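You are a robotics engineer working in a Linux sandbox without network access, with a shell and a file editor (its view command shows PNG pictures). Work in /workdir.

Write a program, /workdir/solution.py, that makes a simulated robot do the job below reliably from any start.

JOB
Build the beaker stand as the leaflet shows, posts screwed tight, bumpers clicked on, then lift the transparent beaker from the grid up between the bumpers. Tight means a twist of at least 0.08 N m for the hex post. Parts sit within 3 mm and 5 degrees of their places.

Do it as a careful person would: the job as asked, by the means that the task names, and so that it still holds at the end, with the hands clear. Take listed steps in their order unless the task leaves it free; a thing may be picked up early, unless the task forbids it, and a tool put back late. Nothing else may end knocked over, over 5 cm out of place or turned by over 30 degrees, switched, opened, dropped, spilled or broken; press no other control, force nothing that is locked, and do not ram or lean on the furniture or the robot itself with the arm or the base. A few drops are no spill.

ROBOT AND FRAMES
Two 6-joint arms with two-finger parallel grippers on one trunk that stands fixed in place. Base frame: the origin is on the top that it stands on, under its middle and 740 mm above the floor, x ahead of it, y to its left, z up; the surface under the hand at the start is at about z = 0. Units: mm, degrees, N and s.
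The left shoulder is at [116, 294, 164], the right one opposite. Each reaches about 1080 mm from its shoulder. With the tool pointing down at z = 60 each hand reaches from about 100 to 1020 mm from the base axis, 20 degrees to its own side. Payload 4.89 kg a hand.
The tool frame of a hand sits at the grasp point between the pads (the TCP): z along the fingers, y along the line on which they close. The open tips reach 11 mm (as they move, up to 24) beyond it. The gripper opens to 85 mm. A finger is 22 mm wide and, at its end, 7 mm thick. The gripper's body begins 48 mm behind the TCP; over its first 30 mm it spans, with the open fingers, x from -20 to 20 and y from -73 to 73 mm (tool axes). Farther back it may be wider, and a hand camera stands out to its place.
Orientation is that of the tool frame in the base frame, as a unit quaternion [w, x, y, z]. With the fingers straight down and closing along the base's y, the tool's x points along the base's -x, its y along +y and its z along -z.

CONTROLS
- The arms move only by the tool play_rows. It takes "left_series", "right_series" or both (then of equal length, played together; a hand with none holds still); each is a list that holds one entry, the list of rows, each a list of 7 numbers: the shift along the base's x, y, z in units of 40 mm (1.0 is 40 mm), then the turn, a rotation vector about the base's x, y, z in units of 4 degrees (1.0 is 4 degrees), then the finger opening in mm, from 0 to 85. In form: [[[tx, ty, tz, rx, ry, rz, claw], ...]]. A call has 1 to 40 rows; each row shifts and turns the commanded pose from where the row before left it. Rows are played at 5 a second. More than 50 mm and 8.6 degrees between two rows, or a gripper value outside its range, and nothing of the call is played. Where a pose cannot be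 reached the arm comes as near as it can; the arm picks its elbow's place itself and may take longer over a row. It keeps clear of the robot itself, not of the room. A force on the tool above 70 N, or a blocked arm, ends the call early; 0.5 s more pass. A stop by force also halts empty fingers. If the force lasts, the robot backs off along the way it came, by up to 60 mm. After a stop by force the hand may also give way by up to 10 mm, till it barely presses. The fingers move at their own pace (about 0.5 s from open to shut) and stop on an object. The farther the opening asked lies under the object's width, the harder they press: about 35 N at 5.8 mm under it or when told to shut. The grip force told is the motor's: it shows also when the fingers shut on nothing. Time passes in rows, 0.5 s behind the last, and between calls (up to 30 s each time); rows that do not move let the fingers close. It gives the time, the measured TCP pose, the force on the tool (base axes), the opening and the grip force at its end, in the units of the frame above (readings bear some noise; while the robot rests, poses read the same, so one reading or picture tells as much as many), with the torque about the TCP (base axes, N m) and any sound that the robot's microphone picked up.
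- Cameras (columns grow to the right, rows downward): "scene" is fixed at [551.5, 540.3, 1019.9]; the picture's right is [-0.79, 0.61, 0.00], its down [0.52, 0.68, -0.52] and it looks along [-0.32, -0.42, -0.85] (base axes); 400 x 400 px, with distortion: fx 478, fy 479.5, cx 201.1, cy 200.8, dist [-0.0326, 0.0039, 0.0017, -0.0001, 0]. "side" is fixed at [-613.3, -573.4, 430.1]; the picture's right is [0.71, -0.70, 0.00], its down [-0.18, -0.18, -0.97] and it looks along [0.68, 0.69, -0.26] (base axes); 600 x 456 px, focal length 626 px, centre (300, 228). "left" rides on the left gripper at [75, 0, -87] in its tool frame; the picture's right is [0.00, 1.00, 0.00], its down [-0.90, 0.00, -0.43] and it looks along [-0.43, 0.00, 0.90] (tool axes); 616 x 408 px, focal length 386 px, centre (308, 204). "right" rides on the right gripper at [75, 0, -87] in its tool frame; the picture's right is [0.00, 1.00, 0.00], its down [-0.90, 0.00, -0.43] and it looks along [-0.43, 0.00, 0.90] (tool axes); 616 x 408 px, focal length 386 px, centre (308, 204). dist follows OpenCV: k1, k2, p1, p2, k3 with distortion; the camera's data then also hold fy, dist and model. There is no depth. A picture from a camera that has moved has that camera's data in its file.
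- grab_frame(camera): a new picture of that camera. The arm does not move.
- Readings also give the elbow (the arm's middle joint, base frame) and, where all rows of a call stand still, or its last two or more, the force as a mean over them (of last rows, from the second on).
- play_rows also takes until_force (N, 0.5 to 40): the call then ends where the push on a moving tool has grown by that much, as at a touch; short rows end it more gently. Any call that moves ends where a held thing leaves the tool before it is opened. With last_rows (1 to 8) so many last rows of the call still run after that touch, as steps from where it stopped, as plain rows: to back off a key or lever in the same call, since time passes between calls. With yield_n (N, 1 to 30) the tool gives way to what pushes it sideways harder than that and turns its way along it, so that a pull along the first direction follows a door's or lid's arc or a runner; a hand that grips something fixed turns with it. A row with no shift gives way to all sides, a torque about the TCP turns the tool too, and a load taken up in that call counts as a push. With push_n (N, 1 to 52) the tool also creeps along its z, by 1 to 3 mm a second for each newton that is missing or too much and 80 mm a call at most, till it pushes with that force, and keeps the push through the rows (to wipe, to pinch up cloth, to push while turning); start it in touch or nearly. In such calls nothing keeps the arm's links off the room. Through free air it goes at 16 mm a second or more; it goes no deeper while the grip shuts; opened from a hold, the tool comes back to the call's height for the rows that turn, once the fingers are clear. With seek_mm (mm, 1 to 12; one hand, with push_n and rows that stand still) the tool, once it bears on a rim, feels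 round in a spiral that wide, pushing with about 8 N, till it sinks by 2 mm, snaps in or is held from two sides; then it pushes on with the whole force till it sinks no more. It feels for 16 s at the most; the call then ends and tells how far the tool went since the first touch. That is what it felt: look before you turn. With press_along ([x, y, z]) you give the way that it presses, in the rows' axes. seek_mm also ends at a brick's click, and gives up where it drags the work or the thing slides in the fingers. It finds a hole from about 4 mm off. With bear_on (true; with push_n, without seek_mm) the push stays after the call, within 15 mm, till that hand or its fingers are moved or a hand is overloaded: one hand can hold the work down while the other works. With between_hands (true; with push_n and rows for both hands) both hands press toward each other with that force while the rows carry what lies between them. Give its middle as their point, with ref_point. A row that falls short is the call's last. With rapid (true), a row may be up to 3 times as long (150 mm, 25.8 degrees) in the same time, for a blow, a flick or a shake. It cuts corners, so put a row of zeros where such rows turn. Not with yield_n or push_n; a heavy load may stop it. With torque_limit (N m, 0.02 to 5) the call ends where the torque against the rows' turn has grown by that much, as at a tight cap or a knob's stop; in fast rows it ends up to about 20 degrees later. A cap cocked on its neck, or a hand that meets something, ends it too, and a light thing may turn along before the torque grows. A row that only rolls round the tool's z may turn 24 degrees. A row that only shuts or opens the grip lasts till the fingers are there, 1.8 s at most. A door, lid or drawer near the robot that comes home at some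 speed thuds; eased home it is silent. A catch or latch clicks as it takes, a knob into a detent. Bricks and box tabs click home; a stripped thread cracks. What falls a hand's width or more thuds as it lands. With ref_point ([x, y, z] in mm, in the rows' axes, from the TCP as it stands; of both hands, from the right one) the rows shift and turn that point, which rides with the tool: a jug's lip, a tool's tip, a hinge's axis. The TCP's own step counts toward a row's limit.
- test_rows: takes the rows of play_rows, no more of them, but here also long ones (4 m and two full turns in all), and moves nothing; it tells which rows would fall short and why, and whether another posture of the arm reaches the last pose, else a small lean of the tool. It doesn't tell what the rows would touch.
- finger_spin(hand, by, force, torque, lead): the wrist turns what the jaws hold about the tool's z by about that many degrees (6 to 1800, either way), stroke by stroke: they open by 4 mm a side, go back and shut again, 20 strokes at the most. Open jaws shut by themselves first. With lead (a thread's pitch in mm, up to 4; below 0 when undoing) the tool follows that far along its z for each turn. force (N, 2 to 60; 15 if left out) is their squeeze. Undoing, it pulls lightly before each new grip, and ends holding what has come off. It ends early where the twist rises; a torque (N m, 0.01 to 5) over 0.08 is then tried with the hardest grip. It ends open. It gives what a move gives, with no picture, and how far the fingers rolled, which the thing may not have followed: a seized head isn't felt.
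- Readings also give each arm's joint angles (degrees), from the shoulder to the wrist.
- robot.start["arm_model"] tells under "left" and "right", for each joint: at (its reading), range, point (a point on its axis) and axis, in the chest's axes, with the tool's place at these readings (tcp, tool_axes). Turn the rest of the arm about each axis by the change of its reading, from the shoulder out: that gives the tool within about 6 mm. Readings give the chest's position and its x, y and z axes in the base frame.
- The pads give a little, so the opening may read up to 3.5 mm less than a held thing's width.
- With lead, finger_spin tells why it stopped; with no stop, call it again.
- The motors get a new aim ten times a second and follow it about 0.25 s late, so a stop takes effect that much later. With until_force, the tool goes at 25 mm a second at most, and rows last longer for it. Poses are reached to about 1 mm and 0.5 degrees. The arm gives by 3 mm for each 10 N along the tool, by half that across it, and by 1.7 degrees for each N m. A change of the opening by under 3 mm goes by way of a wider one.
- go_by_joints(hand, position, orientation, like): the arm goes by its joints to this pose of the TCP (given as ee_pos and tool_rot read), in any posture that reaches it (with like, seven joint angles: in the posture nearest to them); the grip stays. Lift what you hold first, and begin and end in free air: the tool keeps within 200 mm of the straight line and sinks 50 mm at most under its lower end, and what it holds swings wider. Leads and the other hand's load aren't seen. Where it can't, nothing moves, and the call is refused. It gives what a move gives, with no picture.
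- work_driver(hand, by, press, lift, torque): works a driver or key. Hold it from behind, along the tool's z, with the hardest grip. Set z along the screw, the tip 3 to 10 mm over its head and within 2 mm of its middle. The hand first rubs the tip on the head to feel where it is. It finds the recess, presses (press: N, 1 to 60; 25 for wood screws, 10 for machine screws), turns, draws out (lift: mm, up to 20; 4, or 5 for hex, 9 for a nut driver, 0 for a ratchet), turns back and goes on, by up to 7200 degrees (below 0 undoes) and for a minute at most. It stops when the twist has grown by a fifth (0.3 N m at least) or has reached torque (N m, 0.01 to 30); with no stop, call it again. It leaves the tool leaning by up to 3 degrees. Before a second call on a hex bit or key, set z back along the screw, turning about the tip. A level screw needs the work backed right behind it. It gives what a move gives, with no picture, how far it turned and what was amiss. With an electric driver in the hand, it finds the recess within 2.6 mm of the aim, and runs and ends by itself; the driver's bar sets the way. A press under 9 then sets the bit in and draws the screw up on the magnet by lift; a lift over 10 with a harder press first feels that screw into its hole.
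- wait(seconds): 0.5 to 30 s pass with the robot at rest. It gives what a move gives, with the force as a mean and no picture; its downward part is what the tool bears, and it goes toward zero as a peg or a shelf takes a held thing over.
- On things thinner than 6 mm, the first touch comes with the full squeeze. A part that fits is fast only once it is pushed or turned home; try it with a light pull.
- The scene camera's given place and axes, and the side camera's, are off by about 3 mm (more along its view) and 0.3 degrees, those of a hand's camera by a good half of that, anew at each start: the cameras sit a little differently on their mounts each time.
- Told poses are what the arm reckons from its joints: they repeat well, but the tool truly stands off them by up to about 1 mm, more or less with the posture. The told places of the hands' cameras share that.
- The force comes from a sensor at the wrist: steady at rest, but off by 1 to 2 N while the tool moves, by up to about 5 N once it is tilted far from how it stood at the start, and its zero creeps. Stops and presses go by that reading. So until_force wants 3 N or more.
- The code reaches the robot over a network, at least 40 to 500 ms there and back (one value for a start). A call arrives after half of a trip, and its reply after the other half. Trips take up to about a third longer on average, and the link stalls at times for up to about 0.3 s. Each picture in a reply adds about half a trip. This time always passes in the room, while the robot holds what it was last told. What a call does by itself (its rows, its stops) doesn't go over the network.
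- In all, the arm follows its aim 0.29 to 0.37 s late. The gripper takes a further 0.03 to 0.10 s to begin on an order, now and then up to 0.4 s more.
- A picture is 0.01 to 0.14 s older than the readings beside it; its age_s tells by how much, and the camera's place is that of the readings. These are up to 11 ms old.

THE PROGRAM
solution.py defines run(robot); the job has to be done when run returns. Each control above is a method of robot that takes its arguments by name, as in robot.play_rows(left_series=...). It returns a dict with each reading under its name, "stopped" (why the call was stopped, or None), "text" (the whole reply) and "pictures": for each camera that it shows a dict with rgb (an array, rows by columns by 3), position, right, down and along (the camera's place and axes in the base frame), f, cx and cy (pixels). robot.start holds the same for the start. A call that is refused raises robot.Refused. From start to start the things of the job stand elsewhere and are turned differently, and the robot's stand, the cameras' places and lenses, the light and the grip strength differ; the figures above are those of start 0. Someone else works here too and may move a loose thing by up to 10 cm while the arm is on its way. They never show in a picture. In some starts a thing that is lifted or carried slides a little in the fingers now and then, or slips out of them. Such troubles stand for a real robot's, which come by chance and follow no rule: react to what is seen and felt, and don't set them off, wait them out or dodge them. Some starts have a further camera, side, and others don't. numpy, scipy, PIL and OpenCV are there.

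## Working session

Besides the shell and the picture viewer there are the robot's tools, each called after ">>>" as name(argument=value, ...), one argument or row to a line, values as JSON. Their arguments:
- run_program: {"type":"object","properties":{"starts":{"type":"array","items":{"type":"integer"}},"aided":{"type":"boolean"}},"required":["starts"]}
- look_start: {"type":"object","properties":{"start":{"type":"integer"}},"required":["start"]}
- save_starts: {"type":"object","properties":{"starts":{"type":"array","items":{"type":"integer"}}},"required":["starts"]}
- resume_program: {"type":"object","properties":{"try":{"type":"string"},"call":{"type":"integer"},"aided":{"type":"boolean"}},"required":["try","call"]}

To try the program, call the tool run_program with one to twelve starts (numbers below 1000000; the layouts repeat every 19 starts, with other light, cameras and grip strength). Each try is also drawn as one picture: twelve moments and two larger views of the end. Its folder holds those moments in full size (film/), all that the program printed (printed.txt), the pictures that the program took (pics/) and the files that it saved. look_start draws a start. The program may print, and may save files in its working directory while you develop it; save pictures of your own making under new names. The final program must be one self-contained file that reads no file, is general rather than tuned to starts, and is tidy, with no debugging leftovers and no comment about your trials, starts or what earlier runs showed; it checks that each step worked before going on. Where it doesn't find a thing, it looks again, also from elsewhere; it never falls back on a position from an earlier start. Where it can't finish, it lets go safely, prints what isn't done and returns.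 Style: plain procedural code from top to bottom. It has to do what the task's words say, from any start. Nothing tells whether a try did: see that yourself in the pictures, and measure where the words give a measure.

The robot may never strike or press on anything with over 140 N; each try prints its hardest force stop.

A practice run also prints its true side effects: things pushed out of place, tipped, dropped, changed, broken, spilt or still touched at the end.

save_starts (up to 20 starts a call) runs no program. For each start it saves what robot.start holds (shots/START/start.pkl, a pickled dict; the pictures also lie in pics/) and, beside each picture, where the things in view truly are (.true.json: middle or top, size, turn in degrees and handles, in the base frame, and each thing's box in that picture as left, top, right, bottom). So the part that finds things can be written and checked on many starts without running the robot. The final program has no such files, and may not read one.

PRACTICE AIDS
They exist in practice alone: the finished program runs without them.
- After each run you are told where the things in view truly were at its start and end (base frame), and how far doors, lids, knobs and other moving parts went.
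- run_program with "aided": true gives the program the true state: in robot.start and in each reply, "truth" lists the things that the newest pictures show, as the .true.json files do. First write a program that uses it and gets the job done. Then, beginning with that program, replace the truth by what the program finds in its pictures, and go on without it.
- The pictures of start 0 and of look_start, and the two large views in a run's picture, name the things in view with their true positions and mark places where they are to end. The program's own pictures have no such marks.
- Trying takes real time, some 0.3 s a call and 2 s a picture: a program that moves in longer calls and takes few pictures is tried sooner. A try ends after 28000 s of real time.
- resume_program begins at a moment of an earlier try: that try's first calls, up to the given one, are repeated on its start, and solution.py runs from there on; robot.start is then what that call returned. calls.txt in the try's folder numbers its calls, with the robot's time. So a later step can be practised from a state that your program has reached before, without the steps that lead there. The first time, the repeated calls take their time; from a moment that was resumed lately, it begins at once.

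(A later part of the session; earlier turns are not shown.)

```bash
cd /workdir && ls && wc -l src/*.py
```

```text
build.sh
dev
dev.sh
pics
runs
shots
solution.py
src
start0
tmp
  154 src/a_base.py
  108 src/b_motion.py
  162 src/c_view.py
  191 src/d_outline.py
  134 src/e_parts.py
   89 src/f_deck.py
   39 src/g_beaker.py
  184 src/h_room.py
  204 src/i_look.py
  516 src/j_work.py
 1781 total
```

```bash
cd /workdir && cat src/j_work.py
```

```text
# --------------------------------------------------------------- picking up

WIDTH = {"hex post": 19.0, "spacer": 18.0, "bumper": 16.5, "beaker": 20.0}
TIP_HOLD = {"hex post": 55.0, "spacer": 55.0, "bumper": 35.0}   # from the foot to the TCP of a hand that takes over


def in_hand(hand):
    """The held part, in the base frame."""
    return dict(held[hand], frame=joined(tool(hand), held[hand]["frame"]))


def spins(kind):
    return range(30, 390, 60) if kind == "hex post" else range(0, 360, 15)


def hold_of(pose, cost, width, slack=16.0):
    return dict(pose=pose, cost=cost, width=width, opening=min(width + slack, OPEN))


def standing_holds(kind, pitches):
    """Holds in the frame of a standing small part."""
    pads = ((13.0, 0.0),) if kind == "bumper" else ((24.0, 0.0), (39.0, 4.0))
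    for spin, pitch, aside in grid(spins(kind), pitches, (0, -6, 6)):
        rot = yawed(spin) @ turn([0, pitch, 0]) @ DOWN
        for pad, cost in pads:
            middle = (pad + abs(pitch) / 8) * UP + aside * yawed(spin)[:, 0]
            yield hold_of((middle - 15 * rot[:, 2], rot), cost + abs(pitch) / 4 + abs(aside) / 2, WIDTH[kind])


def lying_holds(kind):
    """Holds in the frame of a lying part, x down. The cheap ones are near its foot and leave its tip
    to the other hand; the others, across it anywhere or by its ends, serve to get it into the open."""
    length, width = KINDS[kind]["length"], 22.0 if kind == "hex post" else WIDTH[kind]
    spots = {-3.5: 0, 10: 10, 22: 11} if kind == "bumper" else {13: 0, 3: 3, 25: 10, 35: 10, 45: 10, 55: 11}
    for flip, pitch, roll, deep in grid((0, 180), (0, -15, 15, -30, 30), (0, -12, 12), (6.5, 3.5)):
        rot = yawed(roll) @ turn([0, 90 + pitch, 0]) @ yawed(flip)
        cost = abs(pitch) / 4 + abs(roll) / 4 + 6.5 - deep
        for along, slack in grid(list(spots), (14, 8)):
            pose = along * UP + (deep - tip_reach(width)) * rot[:, 2], rot
            yield hold_of(pose, cost + spots[along] + (14 - slack) / 2, width, slack)
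    for flip, roll, aside in grid((-90, 90), (0, -15, 15, -30, 30), (0, -4, 4, -7, 7)):
        rot = yawed(roll) @ turn([0, 90, 0]) @ yawed(flip)
        pose = length / 2 * UP + aside * rot[:, 0] + (6 - abs(roll) / 8 - tip_reach(length)) * rot[:, 2], rot
        yield hold_of(pose, 11 + abs(roll) / 4 + abs(aside) / 2, length, 12)


def tab_holds():
    """Holds in the frame of a deck."""
    for side, flip, along, pitch in grid((0, 180), (-90, 90), (0, -14, 14), (0, -10, 10, -20, 20)):
        pads = yawed(side) @ [DECK_HALF - TAB_THICK / 2, along, 11 + abs(pitch) / 8]
        rot = yawed(side + flip) @ turn([0, pitch, 0]) @ DOWN
        yield hold_of(backed((pads, rot), 15), abs(along) / 2 + abs(pitch) / 4, TAB_THICK)


def times_tried(pose):
    return sum(np.linalg.norm(pose[0] - position) < 20 and np.trace(pose[1] @ rot.T) > 2.9 for position, rot in tried)


def holds_on(hand, part):
    """The ways to take hold of the part; those like one that has been tried cost more."""
    kind, frame = part["kind"], part["frame"]
    if kind in DECKS:
        load = lifted(bulk(part)[:, :2], SHOULDER_HEIGHT)
        holds = [dict(hold, cost=hold["cost"] + max(0, 30 - shoulder_gap(hand, joined(frame, hold["pose"]), load)))
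                 for hold in tab_holds()]
    elif kind == "beaker":
        goal = goal_at(hand, kind, MIDDLE[0], STEPS[kind]["turns"][0])
        holds = [hold_of(backed((HANDLE_FOOT + (-pitch / 4, 0, 5), turn([0, pitch, 0]) @ yawed(flip) @ DOWN), 15),
                         pitch / 2, WIDTH[kind]) for flip, pitch in grid((0, 180), (0, 7, 14))]
        holds = [hold for hold in holds if abs(wrist_roll(hand, *joined(goal, hold["pose"]))) < 155]
    elif is_upright(part):
        holds = standing_holds(kind, (0, -12, 12, -24, 24, -36, 36))
    elif tilt(frame[1][:, 2]) > 145:
        frame, holds = joined(frame, (KINDS[kind]["length"] * UP, DOWN)), standing_holds(kind, (0, -12, -24, -36))
    else:
        frame, holds = (frame[0], along_axes(frame[1][:, 2])), lying_holds(kind)
    holds = [dict(hold, pose=joined(frame, hold["pose"])) for hold in holds]
    return [dict(hold, cost=hold["cost"] + 8 * times_tried(hold["pose"])) for hold in holds]


def take_hold(robot, hand, part, hold):
    """Shuts the fingers on the part and checks that it is between them."""
    width = set_jaws(robot, hand, 0)
    if not 0.8 * hold["width"] - 1 < width < hold["width"] + 4:
        set_jaws(robot, hand, hold["opening"])
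        raise Trouble(f"the fingers did not shut on the {part['kind']}")
    origin, rot = joined(inverse(tool(hand)), part["frame"])
    if part["kind"] in SMALL and abs(rot[1, 2]) < 0.7:
        origin, rot = origin * [1, 0, 1], aligning(rot[:, 2], rot[:, 2] * [1, 0, 1]) @ rot
    held[hand] = dict(kind=part["kind"], frame=(origin, rot), width=width, place=place_of(part),
                      fallen=part["kind"] in SMALL and rot[2, 2] > -0.7)


def grasp(robot, hand, part):
    """Takes hold of a loose part, after a last look from above it. Tells whether there was room."""
    kind = part["kind"]
    park(robot, OTHER[hand])
    hold = best_hold(robot, hand, holds_on(hand, part), without_peg(obstacles(but=part), part["frame"][0]))
    if hold is None or not travel(robot, hand, raised(hold["pose"], 85 if kind in SMALL else 70), hold["opening"]):
        return False
    spread = 1.5 * np.eye(6)[[0, 1] if kind == "beaker" else [0, 1, 5]]
    again = resighted(matcher([look(robot, hand)], kind, close=True), part, spread,
                      within(part["frame"], centre_of(part)))
    shift = centre_of(again) - centre_of(part)
    if again["score"] < (0.4 if times_doubted(part) else 0.6) * LEAST[kind] or np.linalg.norm(shift) > 5:
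        raise Trouble(f"the {kind} is no longer where it was seen")
    pose = hold["pose"][0] + shift / 2, hold["pose"][1]
    tried.append(pose)
    move(robot, hand, [raised(pose, 65), pose], step=5, until_force=6)
    take_hold(robot, hand, dict(part, frame=(part["frame"][0] + shift / 2, part["frame"][1])), hold)
    forget(loose, part)
    return True


def check_hold(robot, hand, *more_eyes):
    """Looks at the held part and notes how far it has slid down and, if it hangs to one side, turned."""
    pose, part = tool(hand), in_hand(hand)
    (origin, rot), kind = part["frame"], part["kind"]
    if kind == "beaker":        # it hangs by the top of its handle, and its glass distorts the view
        return
    match = matcher([look(robot, eye) for eye in (hand, *more_eyes)], kind)
    lopsided = kind in DECKS or part["fallen"]
    pads, closing = placed(pose, 15 * UP), pose[1][:, 1]
    aside, ahead, rise, angle = grid((-0.5, 0, 0.5), (-1.2, 0, 1.2) if part["fallen"] else (0,),
                                     np.arange(-40, 16, 1.0), range(-40, 41, 2) if lopsided else (0,)).T
    turns = Rotation.from_rotvec(angle[:, None] * closing, degrees=True).as_matrix()
    origins = pads + turns @ (origin - pads) + rise[:, None] * UP + ahead[:, None] * np.cross(closing, UP)
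    rots = turns @ rot
    scores = sum(match(origins + aside[:, None] * closing, rots, layer) for layer in ("soft", "sharp")) / 2
    scores -= np.abs(rise) / 2000 + np.abs(angle) / 300
    guesses = [dict(part, score=0.1)]
    for _ in range(5):
        k = np.argmax(scores)
        guesses.append(dict(part, frame=(origins[k], rots[k]), score=scores[k]))
        scores[(np.abs(rise - rise[k]) < 3) & (np.abs(angle - angle[k]) < 5)] = -1
    if lopsided:
        spread = np.kron(np.eye(2), pose[1].T) * np.array([0.8, 0.4, 0.8, 0.5, 0.8, 0.6])[:, None]
        guesses = [dict(part, score=0.17)] + [resighted(match, each, spread, within(each["frame"], pads))
                                              for each in guesses]
    best = max(guesses, key=lambda each: each["score"] - np.linalg.norm(turn_vector(each["frame"][1] @ rot.T)) / 300)
    held[hand]["frame"] = joined(inverse(pose), best["frame"])


def can_pass(part):
    """Whether a held part that has fallen is held across its foot, so that another hand can take its tip."""
    if part["kind"] not in SMALL:
        return False
    axis = part["frame"][1][:, 2]
    tips = placed(part["frame"], (TIP_HOLD[part["kind"]] - tip_reach(part["width"])) * UP)
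    return abs(axis[0]) > 0.8 and tips[0] * np.sign(axis[0]) + 11 * min(axis[2], 0) > 12


def hand_over(robot, hand):
    """Passes a part that was picked up lying to the other hand, which takes it from its tip."""
    taker, kind = OTHER[hand], held[hand]["kind"]
    axis, own = unit([0, -SIDE[hand], 1]), held[hand]["frame"][1][:, 2]
    rots = [Rotation.align_vectors([axis, (sense, 0, 0)], [own, (0, 1, 0)])[0].as_matrix() for sense in (-1, 1)]
    meeting = np.array([stand[hand][0][0] + 125, 0, 200])
    if not any(travel(robot, hand, raised((meeting, min(rots, key=lambda rot: rot[2, 2])), by)) for by in (0, 60)):
        raise Trouble("the hands find no way to each other")

    def pose_on(part):
        return max((joined(part["frame"], (TIP_HOLD[kind] * UP, yawed(spin) @ DOWN)) for spin in spins(kind)),
                   key=lambda pose: pose[1][:, 0] @ tool(hand)[1][:, 2])

    hold = hold_of(pose_on(in_hand(hand)), 0, WIDTH[kind])
    set_jaws(robot, taker, hold["opening"])
    move(robot, taker, [raised(backed(hold["pose"], 200), 40), backed(hold["pose"], 70)])
    check_hold(robot, hand, taker)
    move(robot, taker, [backed(pose_on(in_hand(hand)), 60)], step=10, degrees=4)
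    part = resighted(matcher([look(robot, taker)], kind), in_hand(hand), np.eye(6)[:3])
    if part["score"] < LEAST[kind]:
        raise Trouble(f"the {taker} hand does not see the {kind} that it is to take")
    move(robot, taker, [backed(pose_on(part), 55), pose_on(part)], step=4, until_force=5)
    take_hold(robot, taker, part, hold)
    let_go(robot, hand)
    move(robot, hand, [backed(tool(hand), 120)], step=15)
    park(robot, hand)
    return taker


def place_of(part):
    """The free place on the stand where the part already sits; None if it sits on none."""
    kind, (origin, rot) = part["kind"], joined(inverse(stand["left"]), part["frame"])
    step = STEPS[kind]
    turned = kind in SMALL or min(abs(wrapped(heading(rot[:, 0]) - angle)) for angle in step["turns"]) < 3
    low = -2.5 < origin[2] - step["height"] < (6 if kind == "hex post" else 3)
    level = tilt(rot[:, 2]) < (4 if kind in SMALL else 1.5)
    return next((place for place in free_places(kind)
                 if turned and low and level and apart(origin, place) < 3 and kind != "beaker"), None)


def free_places(kind):
    return [place for place in STEPS[kind]["places"]
            if not any(part["kind"] == kind and (part["place"] == place).all() for part in fitted)]


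def hands_for(spot):
    """The hands, the one on the spot's side of the table first."""
    return HANDS if spot[1] > (stand["left"][0][1] - 40) * spot[0] / 600 else HANDS[::-1]


def is_sure(part, doubted):
    """Whether a sighting from close by is good enough to reach for."""
    return part["score"] > LEAST[part["kind"]] + (0.05 if is_upright(part) else 0.11) - 0.03 * min(doubted, 2)


def fetch(robot, part):
    """Takes a close look at the part and picks it up. Returns the hand that holds it."""
    kind, doubted = part["kind"], times_doubted(part)
    for _ in range(3):
        spot = centre_of(part)
        hands = hands_for(spot)[::-1 if doubted % 3 == 2 and abs(spot[1]) < 130 else 1]
        views = views_around(robot, hands[0], spot, 230 if kind in SMALL else 280, 45 * doubted)
        forget(loose, part)
        take_stock(views, spot, 130)
        near = [other for other in loose
                if other["kind"] == kind and is_sure(other, doubted) and apart(centre_of(other), spot) < 130]
        if not near:
            raise Trouble(f"a closer look shows no {kind} there")
        part = min(near, key=lambda other: apart(centre_of(other), spot))
        if apart(centre_of(part), spot) < 25:
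            break
    hand = next((hand for hand in hands if grasp(robot, hand, part)), None)
    if hand is None:
        raise Trouble(f"there is no room to take hold of the {kind}")
    if held[hand]["place"] is None:
        move(robot, hand, [raised(tool(hand), 25)], step=6)
    return hand_over(robot, hand) if can_pass(held[hand]) else hand


# -------------------------------------------------------------- setting down

def lower(robot, hand, briskly, slowly):
    """Goes down by these two stretches, or until the hand meets something."""
    steps = [3] * round(briskly / 3) + [1] * round(slowly)
    return play(robot, hand, [[0, 0, -step / 40, 0, 0, 0, 0] for step in steps], until_force=4)


def let_go(robot, hand):
    set_jaws(robot, hand, min(held.pop(hand)["width"] + 12, OPEN))


def hover_over(robot, hand, goals, height):
    """Carries the held part to that height over one of the goal frames and returns that frame;
    None if the hand has no room at any of them."""
    points = without_peg(obstacles(), goals[0][0])
    for _ in range(3):
        before = held[hand]["frame"]
        holds = [dict(hold_of(joined(goal, inverse(before)), 0, held[hand]["width"], 12), goal=goal) for goal in goals]
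        hold = best_hold(robot, hand, holds, points)
        if hold is None or not travel(robot, hand, raised(hold["pose"], height)):
            return None
        check_hold(robot, hand)
        if np.linalg.norm(turn_vector(held[hand]["frame"][1] @ before[1].T)) < 10:
            break
    move(robot, hand, [raised(joined(hold["goal"], inverse(held[hand]["frame"])), height)], step=8, degrees=3)
    return hold["goal"]


def resting_frame(part):
    """How a held part comes to rest at the origin: standing if it is held so, else lying
    or, if it is on its head, aslant so that it topples."""
    if not part["fallen"]:
        return np.zeros(3), np.eye(3)
    (origin, rot), axis = part["frame"], part["frame"][1][:, 2]
    lean = 0 if abs(axis[1]) > 0.7 else 45 if axis[2] > 0.7 else np.degrees(np.arctan(axis[2] / axis[0]))
    pose = np.zeros(3), turn([0, lean, 0]) @ DOWN
    tips = grid((-13, 13), (0,), (tip_reach(part["width"]) + 1,))
    lowest = placed(pose, np.vstack([bulk(part), tips]))[:, 2].min()
    return joined((-at_height(placed(pose, middle_of(part)), lowest), pose[1]), (origin, rot))


def put_aside(robot, hand):
    """Sets the held part down on a bare stretch of the table, on the hand's own side."""
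    kind, spots, rest = held[hand]["kind"], table["bare"], resting_frame(held[hand])
    reach = np.linalg.norm(spots[:, :2] - ARM_BASE * (1, SIDE[hand]), axis=1)
    spots = spots[(spots[:, 0] > 160) & (SIDE[hand] * spots[:, 1] > -100) & (reach > 280) & (reach < 680)]
    room = np.minimum(cKDTree(obstacles()[:, :2]).query(spots[:, :2])[0], cKDTree(table["taken"]).query(spots)[0] + 20)
    worth = np.minimum(room, 80 if kind in SMALL else 120) - np.linalg.norm(spots - tool(hand)[0], axis=1) / 30
    for _ in range(12):
        spot = spots[np.argmax(worth)] + DECK_THICK * UP * (kind in DECKS)
        worth[np.linalg.norm(spots - spot, axis=1) < 40] = -np.inf
        goal = hover_over(robot, hand, [joined((spot, yawed(angle)), rest) for angle in range(0, 360, 30)], SLIDE + 5)
        if goal is not None:
            lower(robot, hand, SLIDE - 5, 25)
            loose.append(dict(kind=kind, frame=goal, score=0.5))
            let_go(robot, hand)
            move(robot, hand, [raised(tool(hand), 80)], step=15)
            return
    raise Trouble(f"there is no room to put the {kind} aside")


def goal_at(hand, kind, place, angle=0):
    origin, rot = joined(stand[hand], (lifted(place, STEPS[kind]["height"]), yawed(angle)))
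    return origin + nudge[hand], rot


def seat(robot, hand, place):
    """Lowers the held part onto its place, feeling for the stud or the pins if it meets their ends.
    Tells whether it clicked."""
    kind = held[hand]["kind"]
    goals = [goal_at(hand, kind, place, angle) for angle in STEPS[kind]["turns"]]
    peg = STEPS[kind]["peg"]

    def is_high():
        return in_hand(hand)["frame"][0][2] - goals[0][0][2] > {"hex post": 8, "beaker": 15}.get(kind, 5)

    for attempt in range(3):
        if hover_over(robot, hand, goals, peg + SLIDE) is None:
            raise Trouble(f"the {hand} hand has no room at the {kind}'s place")
        reply = lower(robot, hand, SLIDE - 5, peg + 12)
        touched, heard = reply["stopped"], reply["text"]
        if is_high():
            check_hold(robot, hand)
        if is_high() and kind != "beaker":
            heard += play(robot, hand, still(hand, 4), push_n=8, press_along=[0, 0, -1])["text"]
        if is_high() and (kind in SMALL or (kind in DECKS and attempt > 0)):
            heard += play(robot, hand, still(hand, 3), push_n=8, seek_mm=4, press_along=[0, 0, -1])["text"]
        if touched and not is_high():
            return "snap" in heard
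        move(robot, hand, [raised(tool(hand), peg + 10)], step=6)
    mishaps.append(goals[0][0])
    raise Trouble(f"the {kind} does not go down onto its place")


def level_yaw(hand):
    """The tool's orientation with its lean taken out."""
    return yawed(lean_and_yaw(tool(hand)[1])[1]) @ DOWN


def screw_tight(robot, hand, foot):
    """Turns the hex post that stands on a stud between the open fingers until the twist rises."""
    move(robot, hand, [(at_height(foot, PLATE_TOP + 56), level_yaw(hand))], step=3, degrees=3)
    for _ in range(3):
        reply = noted(robot.finger_spin(hand=hand, by=1260, force=15, torque=0.15, lead=1.25))
        jaws[hand] = reply[hand + "_opening"]
        if "twist" in reply["text"]:
            return True
    return False


def press_home(robot, hand, foot):
    """Presses on a bumper's head with shut fingers, so that it clicks if it has not yet."""
    top = foot + KINDS["bumper"]["length"] * UP
    move(robot, hand, [raised(tool(hand), 30), (top + 50 * UP, level_yaw(hand))], step=10, degrees=4)
    set_jaws(robot, hand, 0)
    lower(robot, hand, 12, 20)
    heard = play(robot, hand, still(hand, 5), push_n=15)["text"]
    return "snap" in heard or abs(tool(hand)[0][2] - tip_reach(0) - top[2] + 1) < 3


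def fit(robot, hand):
    """Builds the held part into the stand."""
    kind, place, clicked = held[hand]["kind"], held[hand]["place"], False
    if place is None:
        about = cKDTree(np.vstack([ROBOT_BULK] + [bulk(part) for each in SMALL for part in likely(each)])[:, :2])
        place = max(free_places(kind), key=lambda place: min(about.query(goal_at(hand, kind, place)[0][:2])[0], 50))
        clicked = seat(robot, hand, place)
    foot, rot = in_hand(hand)["frame"]
    goal = goal_at(hand, kind, place)[0]
    part = dict(kind=kind, frame=(goal, yawed(heading(rot[:, 0]))), place=place, score=0.5)
    loose.append(part)
    let_go(robot, hand)
    fast = True
    if kind == "hex post":
        fast = screw_tight(robot, hand, (foot + goal) / 2)
        nudge[hand] += fast * np.clip(at_height(tool(hand)[0] - goal, 0), -2, 2) / 2
    elif kind == "bumper" and not clicked:
        fast = press_home(robot, hand, goal)
    if not fast:
        raise Trouble(f"the {kind} is not fast")
    forget(loose, part)
    fitted.append(part)
    move(robot, hand, [raised(tool(hand), 75)], step=12)


def verify(robot, kind):
    """Looks at the parts of this kind on the stand. Those not seen in their places count as loose."""
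    middle = placed(stand["left"], UP * (STEPS[kind]["height"] + 25))
    views = views_around(robot, "left", middle, 280 if kind == "beaker" else 250)
    for part in [part for part in fitted if part["kind"] == kind]:
        origin = goal_at("left", kind, part["place"])[0] - nudge["left"]
        rots = np.array([part["frame"][1] @ yawed(angle) for angle in range(0, 60 if kind == "hex post" else 1, 3)])
        match = matcher(views, kind)
        rot = rots[np.argmax(match(np.tile(origin, (len(rots), 1)), rots, "sharp"))]
        spread = np.eye(6) if kind in DECKS else np.eye(6)[[0, 1, 2, 5]]
        seen = resighted(match, dict(part, frame=(origin, rot)), spread)
        astray = apart(seen["frame"][0], origin) > 2.7 or not -4 < seen["frame"][0][2] - origin[2] < 2.5
        if seen["score"] < 0.6 * LEAST[kind] or astray or tilt(seen["frame"][1][:, 2]) > 1.5:
            forget(fitted, part)
            loose.append(dict(seen, score=0.5))
    if missing(kind):
        raise Trouble(f"a look at the stand does not show each {kind} in its place")


# ------------------------------------------------------------------ the job

def recover(robot):
    """After a mishap: draws the hands back and sets down what they hold."""
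    for hand in sorted(HANDS, key=lambda hand: hand in held):
        for attempt in range(3):
            try:
                pose = tool(hand)
                if attempt == 0 and pose[0][2] < 370:
                    meeting = hand not in held and np.linalg.norm(pose[0] - tool(OTHER[hand])[0]) < 200
                    play(robot, hand, rows_through(hand, [backed(pose, 70) if meeting else raised(pose, 70)], 10, 4))
                if hand in held:
                    put_aside(robot, hand)
                elif OTHER[hand] in held:
                    park(robot, hand)
                break
            except (Trouble, robot.Refused) as trouble:
                print("While making room:", trouble)


def well_seen(kind):
    return [part for part in likely(kind) if part["score"] > LEAST[kind] + 0.07]


def look_again(robot, kind):
    """Looks round each place where something went wrong, and over the whole table if a part is lost."""
    while mishaps:
        spot = mishaps.pop()
        floor = max([20] + [part["frame"][0][2] for part in fitted if apart(part["frame"][0], spot) < 100])
        take_stock(views_around(robot, hands_for(spot)[0], at_height(spot, floor), 300), spot, 200)
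        if len(well_seen(kind)) < missing(kind) and table["surveys"] < MOST_SURVEYS:
            survey(robot)


def next_part(robot, kind):
    """The loose part of this kind to take next, after a new survey if none is well seen."""
    parts = well_seen(kind)
    while not parts and table["surveys"] < MOST_SURVEYS:
        survey(robot)
        parts = likely(kind)
    if not likely(kind):
        raise Trouble(f"no {kind} is to be seen")
    return min(parts or likely(kind), key=lambda part: (times_doubted(part), apart(centre_of(part), stand["left"][0])))


def in_the_way(part):
    """The nearest small part beside one that has defied the hands twice."""
    gap = cKDTree(bulk(part)).query
    others = [(gap(middle_of(other))[0], other) for kind in SMALL for other in well_seen(kind)
              if times_doubted(part) > max(1, times_doubted(other))]
    return next((other for distance, other in sorted(others, key=lambda each: each[0]) if distance < 60), None)


def hemmed_in(kind):
    """A loose part of a later step that the hands could hardly take once the stand has grown."""
    order = list(STEPS)
    for later in SMALL:
        grown = [bulk(dict(kind=each, frame=goal_at("left", each, place)))
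                 for each in order[:order.index(later) + 1] for place in STEPS[each]["places"]]
        for part in likely(later) if order.index(later) > order.index(kind) else []:
            if apart(centre_of(part), stand["left"][0]) < 170 and not times_doubted(part):
                points = np.vstack([obstacles(but=part)] + grown)
                easy = [hold for hold in holds_on("left", part) if hold["cost"] < 10]
                if all(len(roomy_holds(hand, easy, points, 6)) < 6 for hand in HANDS):
                    return part
    return None


def get_bearings(robot):
    """Finds the stand and the parts, trying again after a mishap."""
    for _ in range(3):
        try:
            for hand in HANDS:
                park(robot, hand)
            if len(stand) < len(HANDS):
                find_stand(robot)
            return survey(robot)
        except (Trouble, robot.Refused) as trouble:
            print("Trying again:", trouble)
            recover(robot)
    raise Trouble("the stand and its parts cannot be made out")


def build(robot, kind):
    """Does one step of the leaflet, trying again after each mishap."""
    for _ in range(14 + 4 * missing(kind)):
        part = None
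        try:
            look_again(robot, kind)
            if not missing(kind):
                return verify(robot, kind)
            part = hemmed_in(kind) or next_part(robot, kind)
            part = in_the_way(part) or part
            hand = fetch(robot, part)
            if part["kind"] == kind and not held[hand]["fallen"]:
                fit(robot, hand)
            else:
                put_aside(robot, hand)
        except (Trouble, robot.Refused) as trouble:
            print("Trying again:", trouble)
            doubts.extend([part] if part else [])
            recover(robot)
    raise Trouble(f"too many tries with the {kind}")


def run(robot):
    noted(robot.start)
    try:
        get_bearings(robot)
        for kind in STEPS:
            build(robot, kind)
        for hand in HANDS:
            park(robot, hand)
    except (Trouble, robot.Refused) as trouble:
        print("Stopped:", trouble)
        recover(robot)
    left = [f"{missing(kind)} x {kind}" for kind in STEPS if missing(kind)]
    print("Not done: " + ", ".join(left) if left else "The stand is built and the beaker stands on it.")
```

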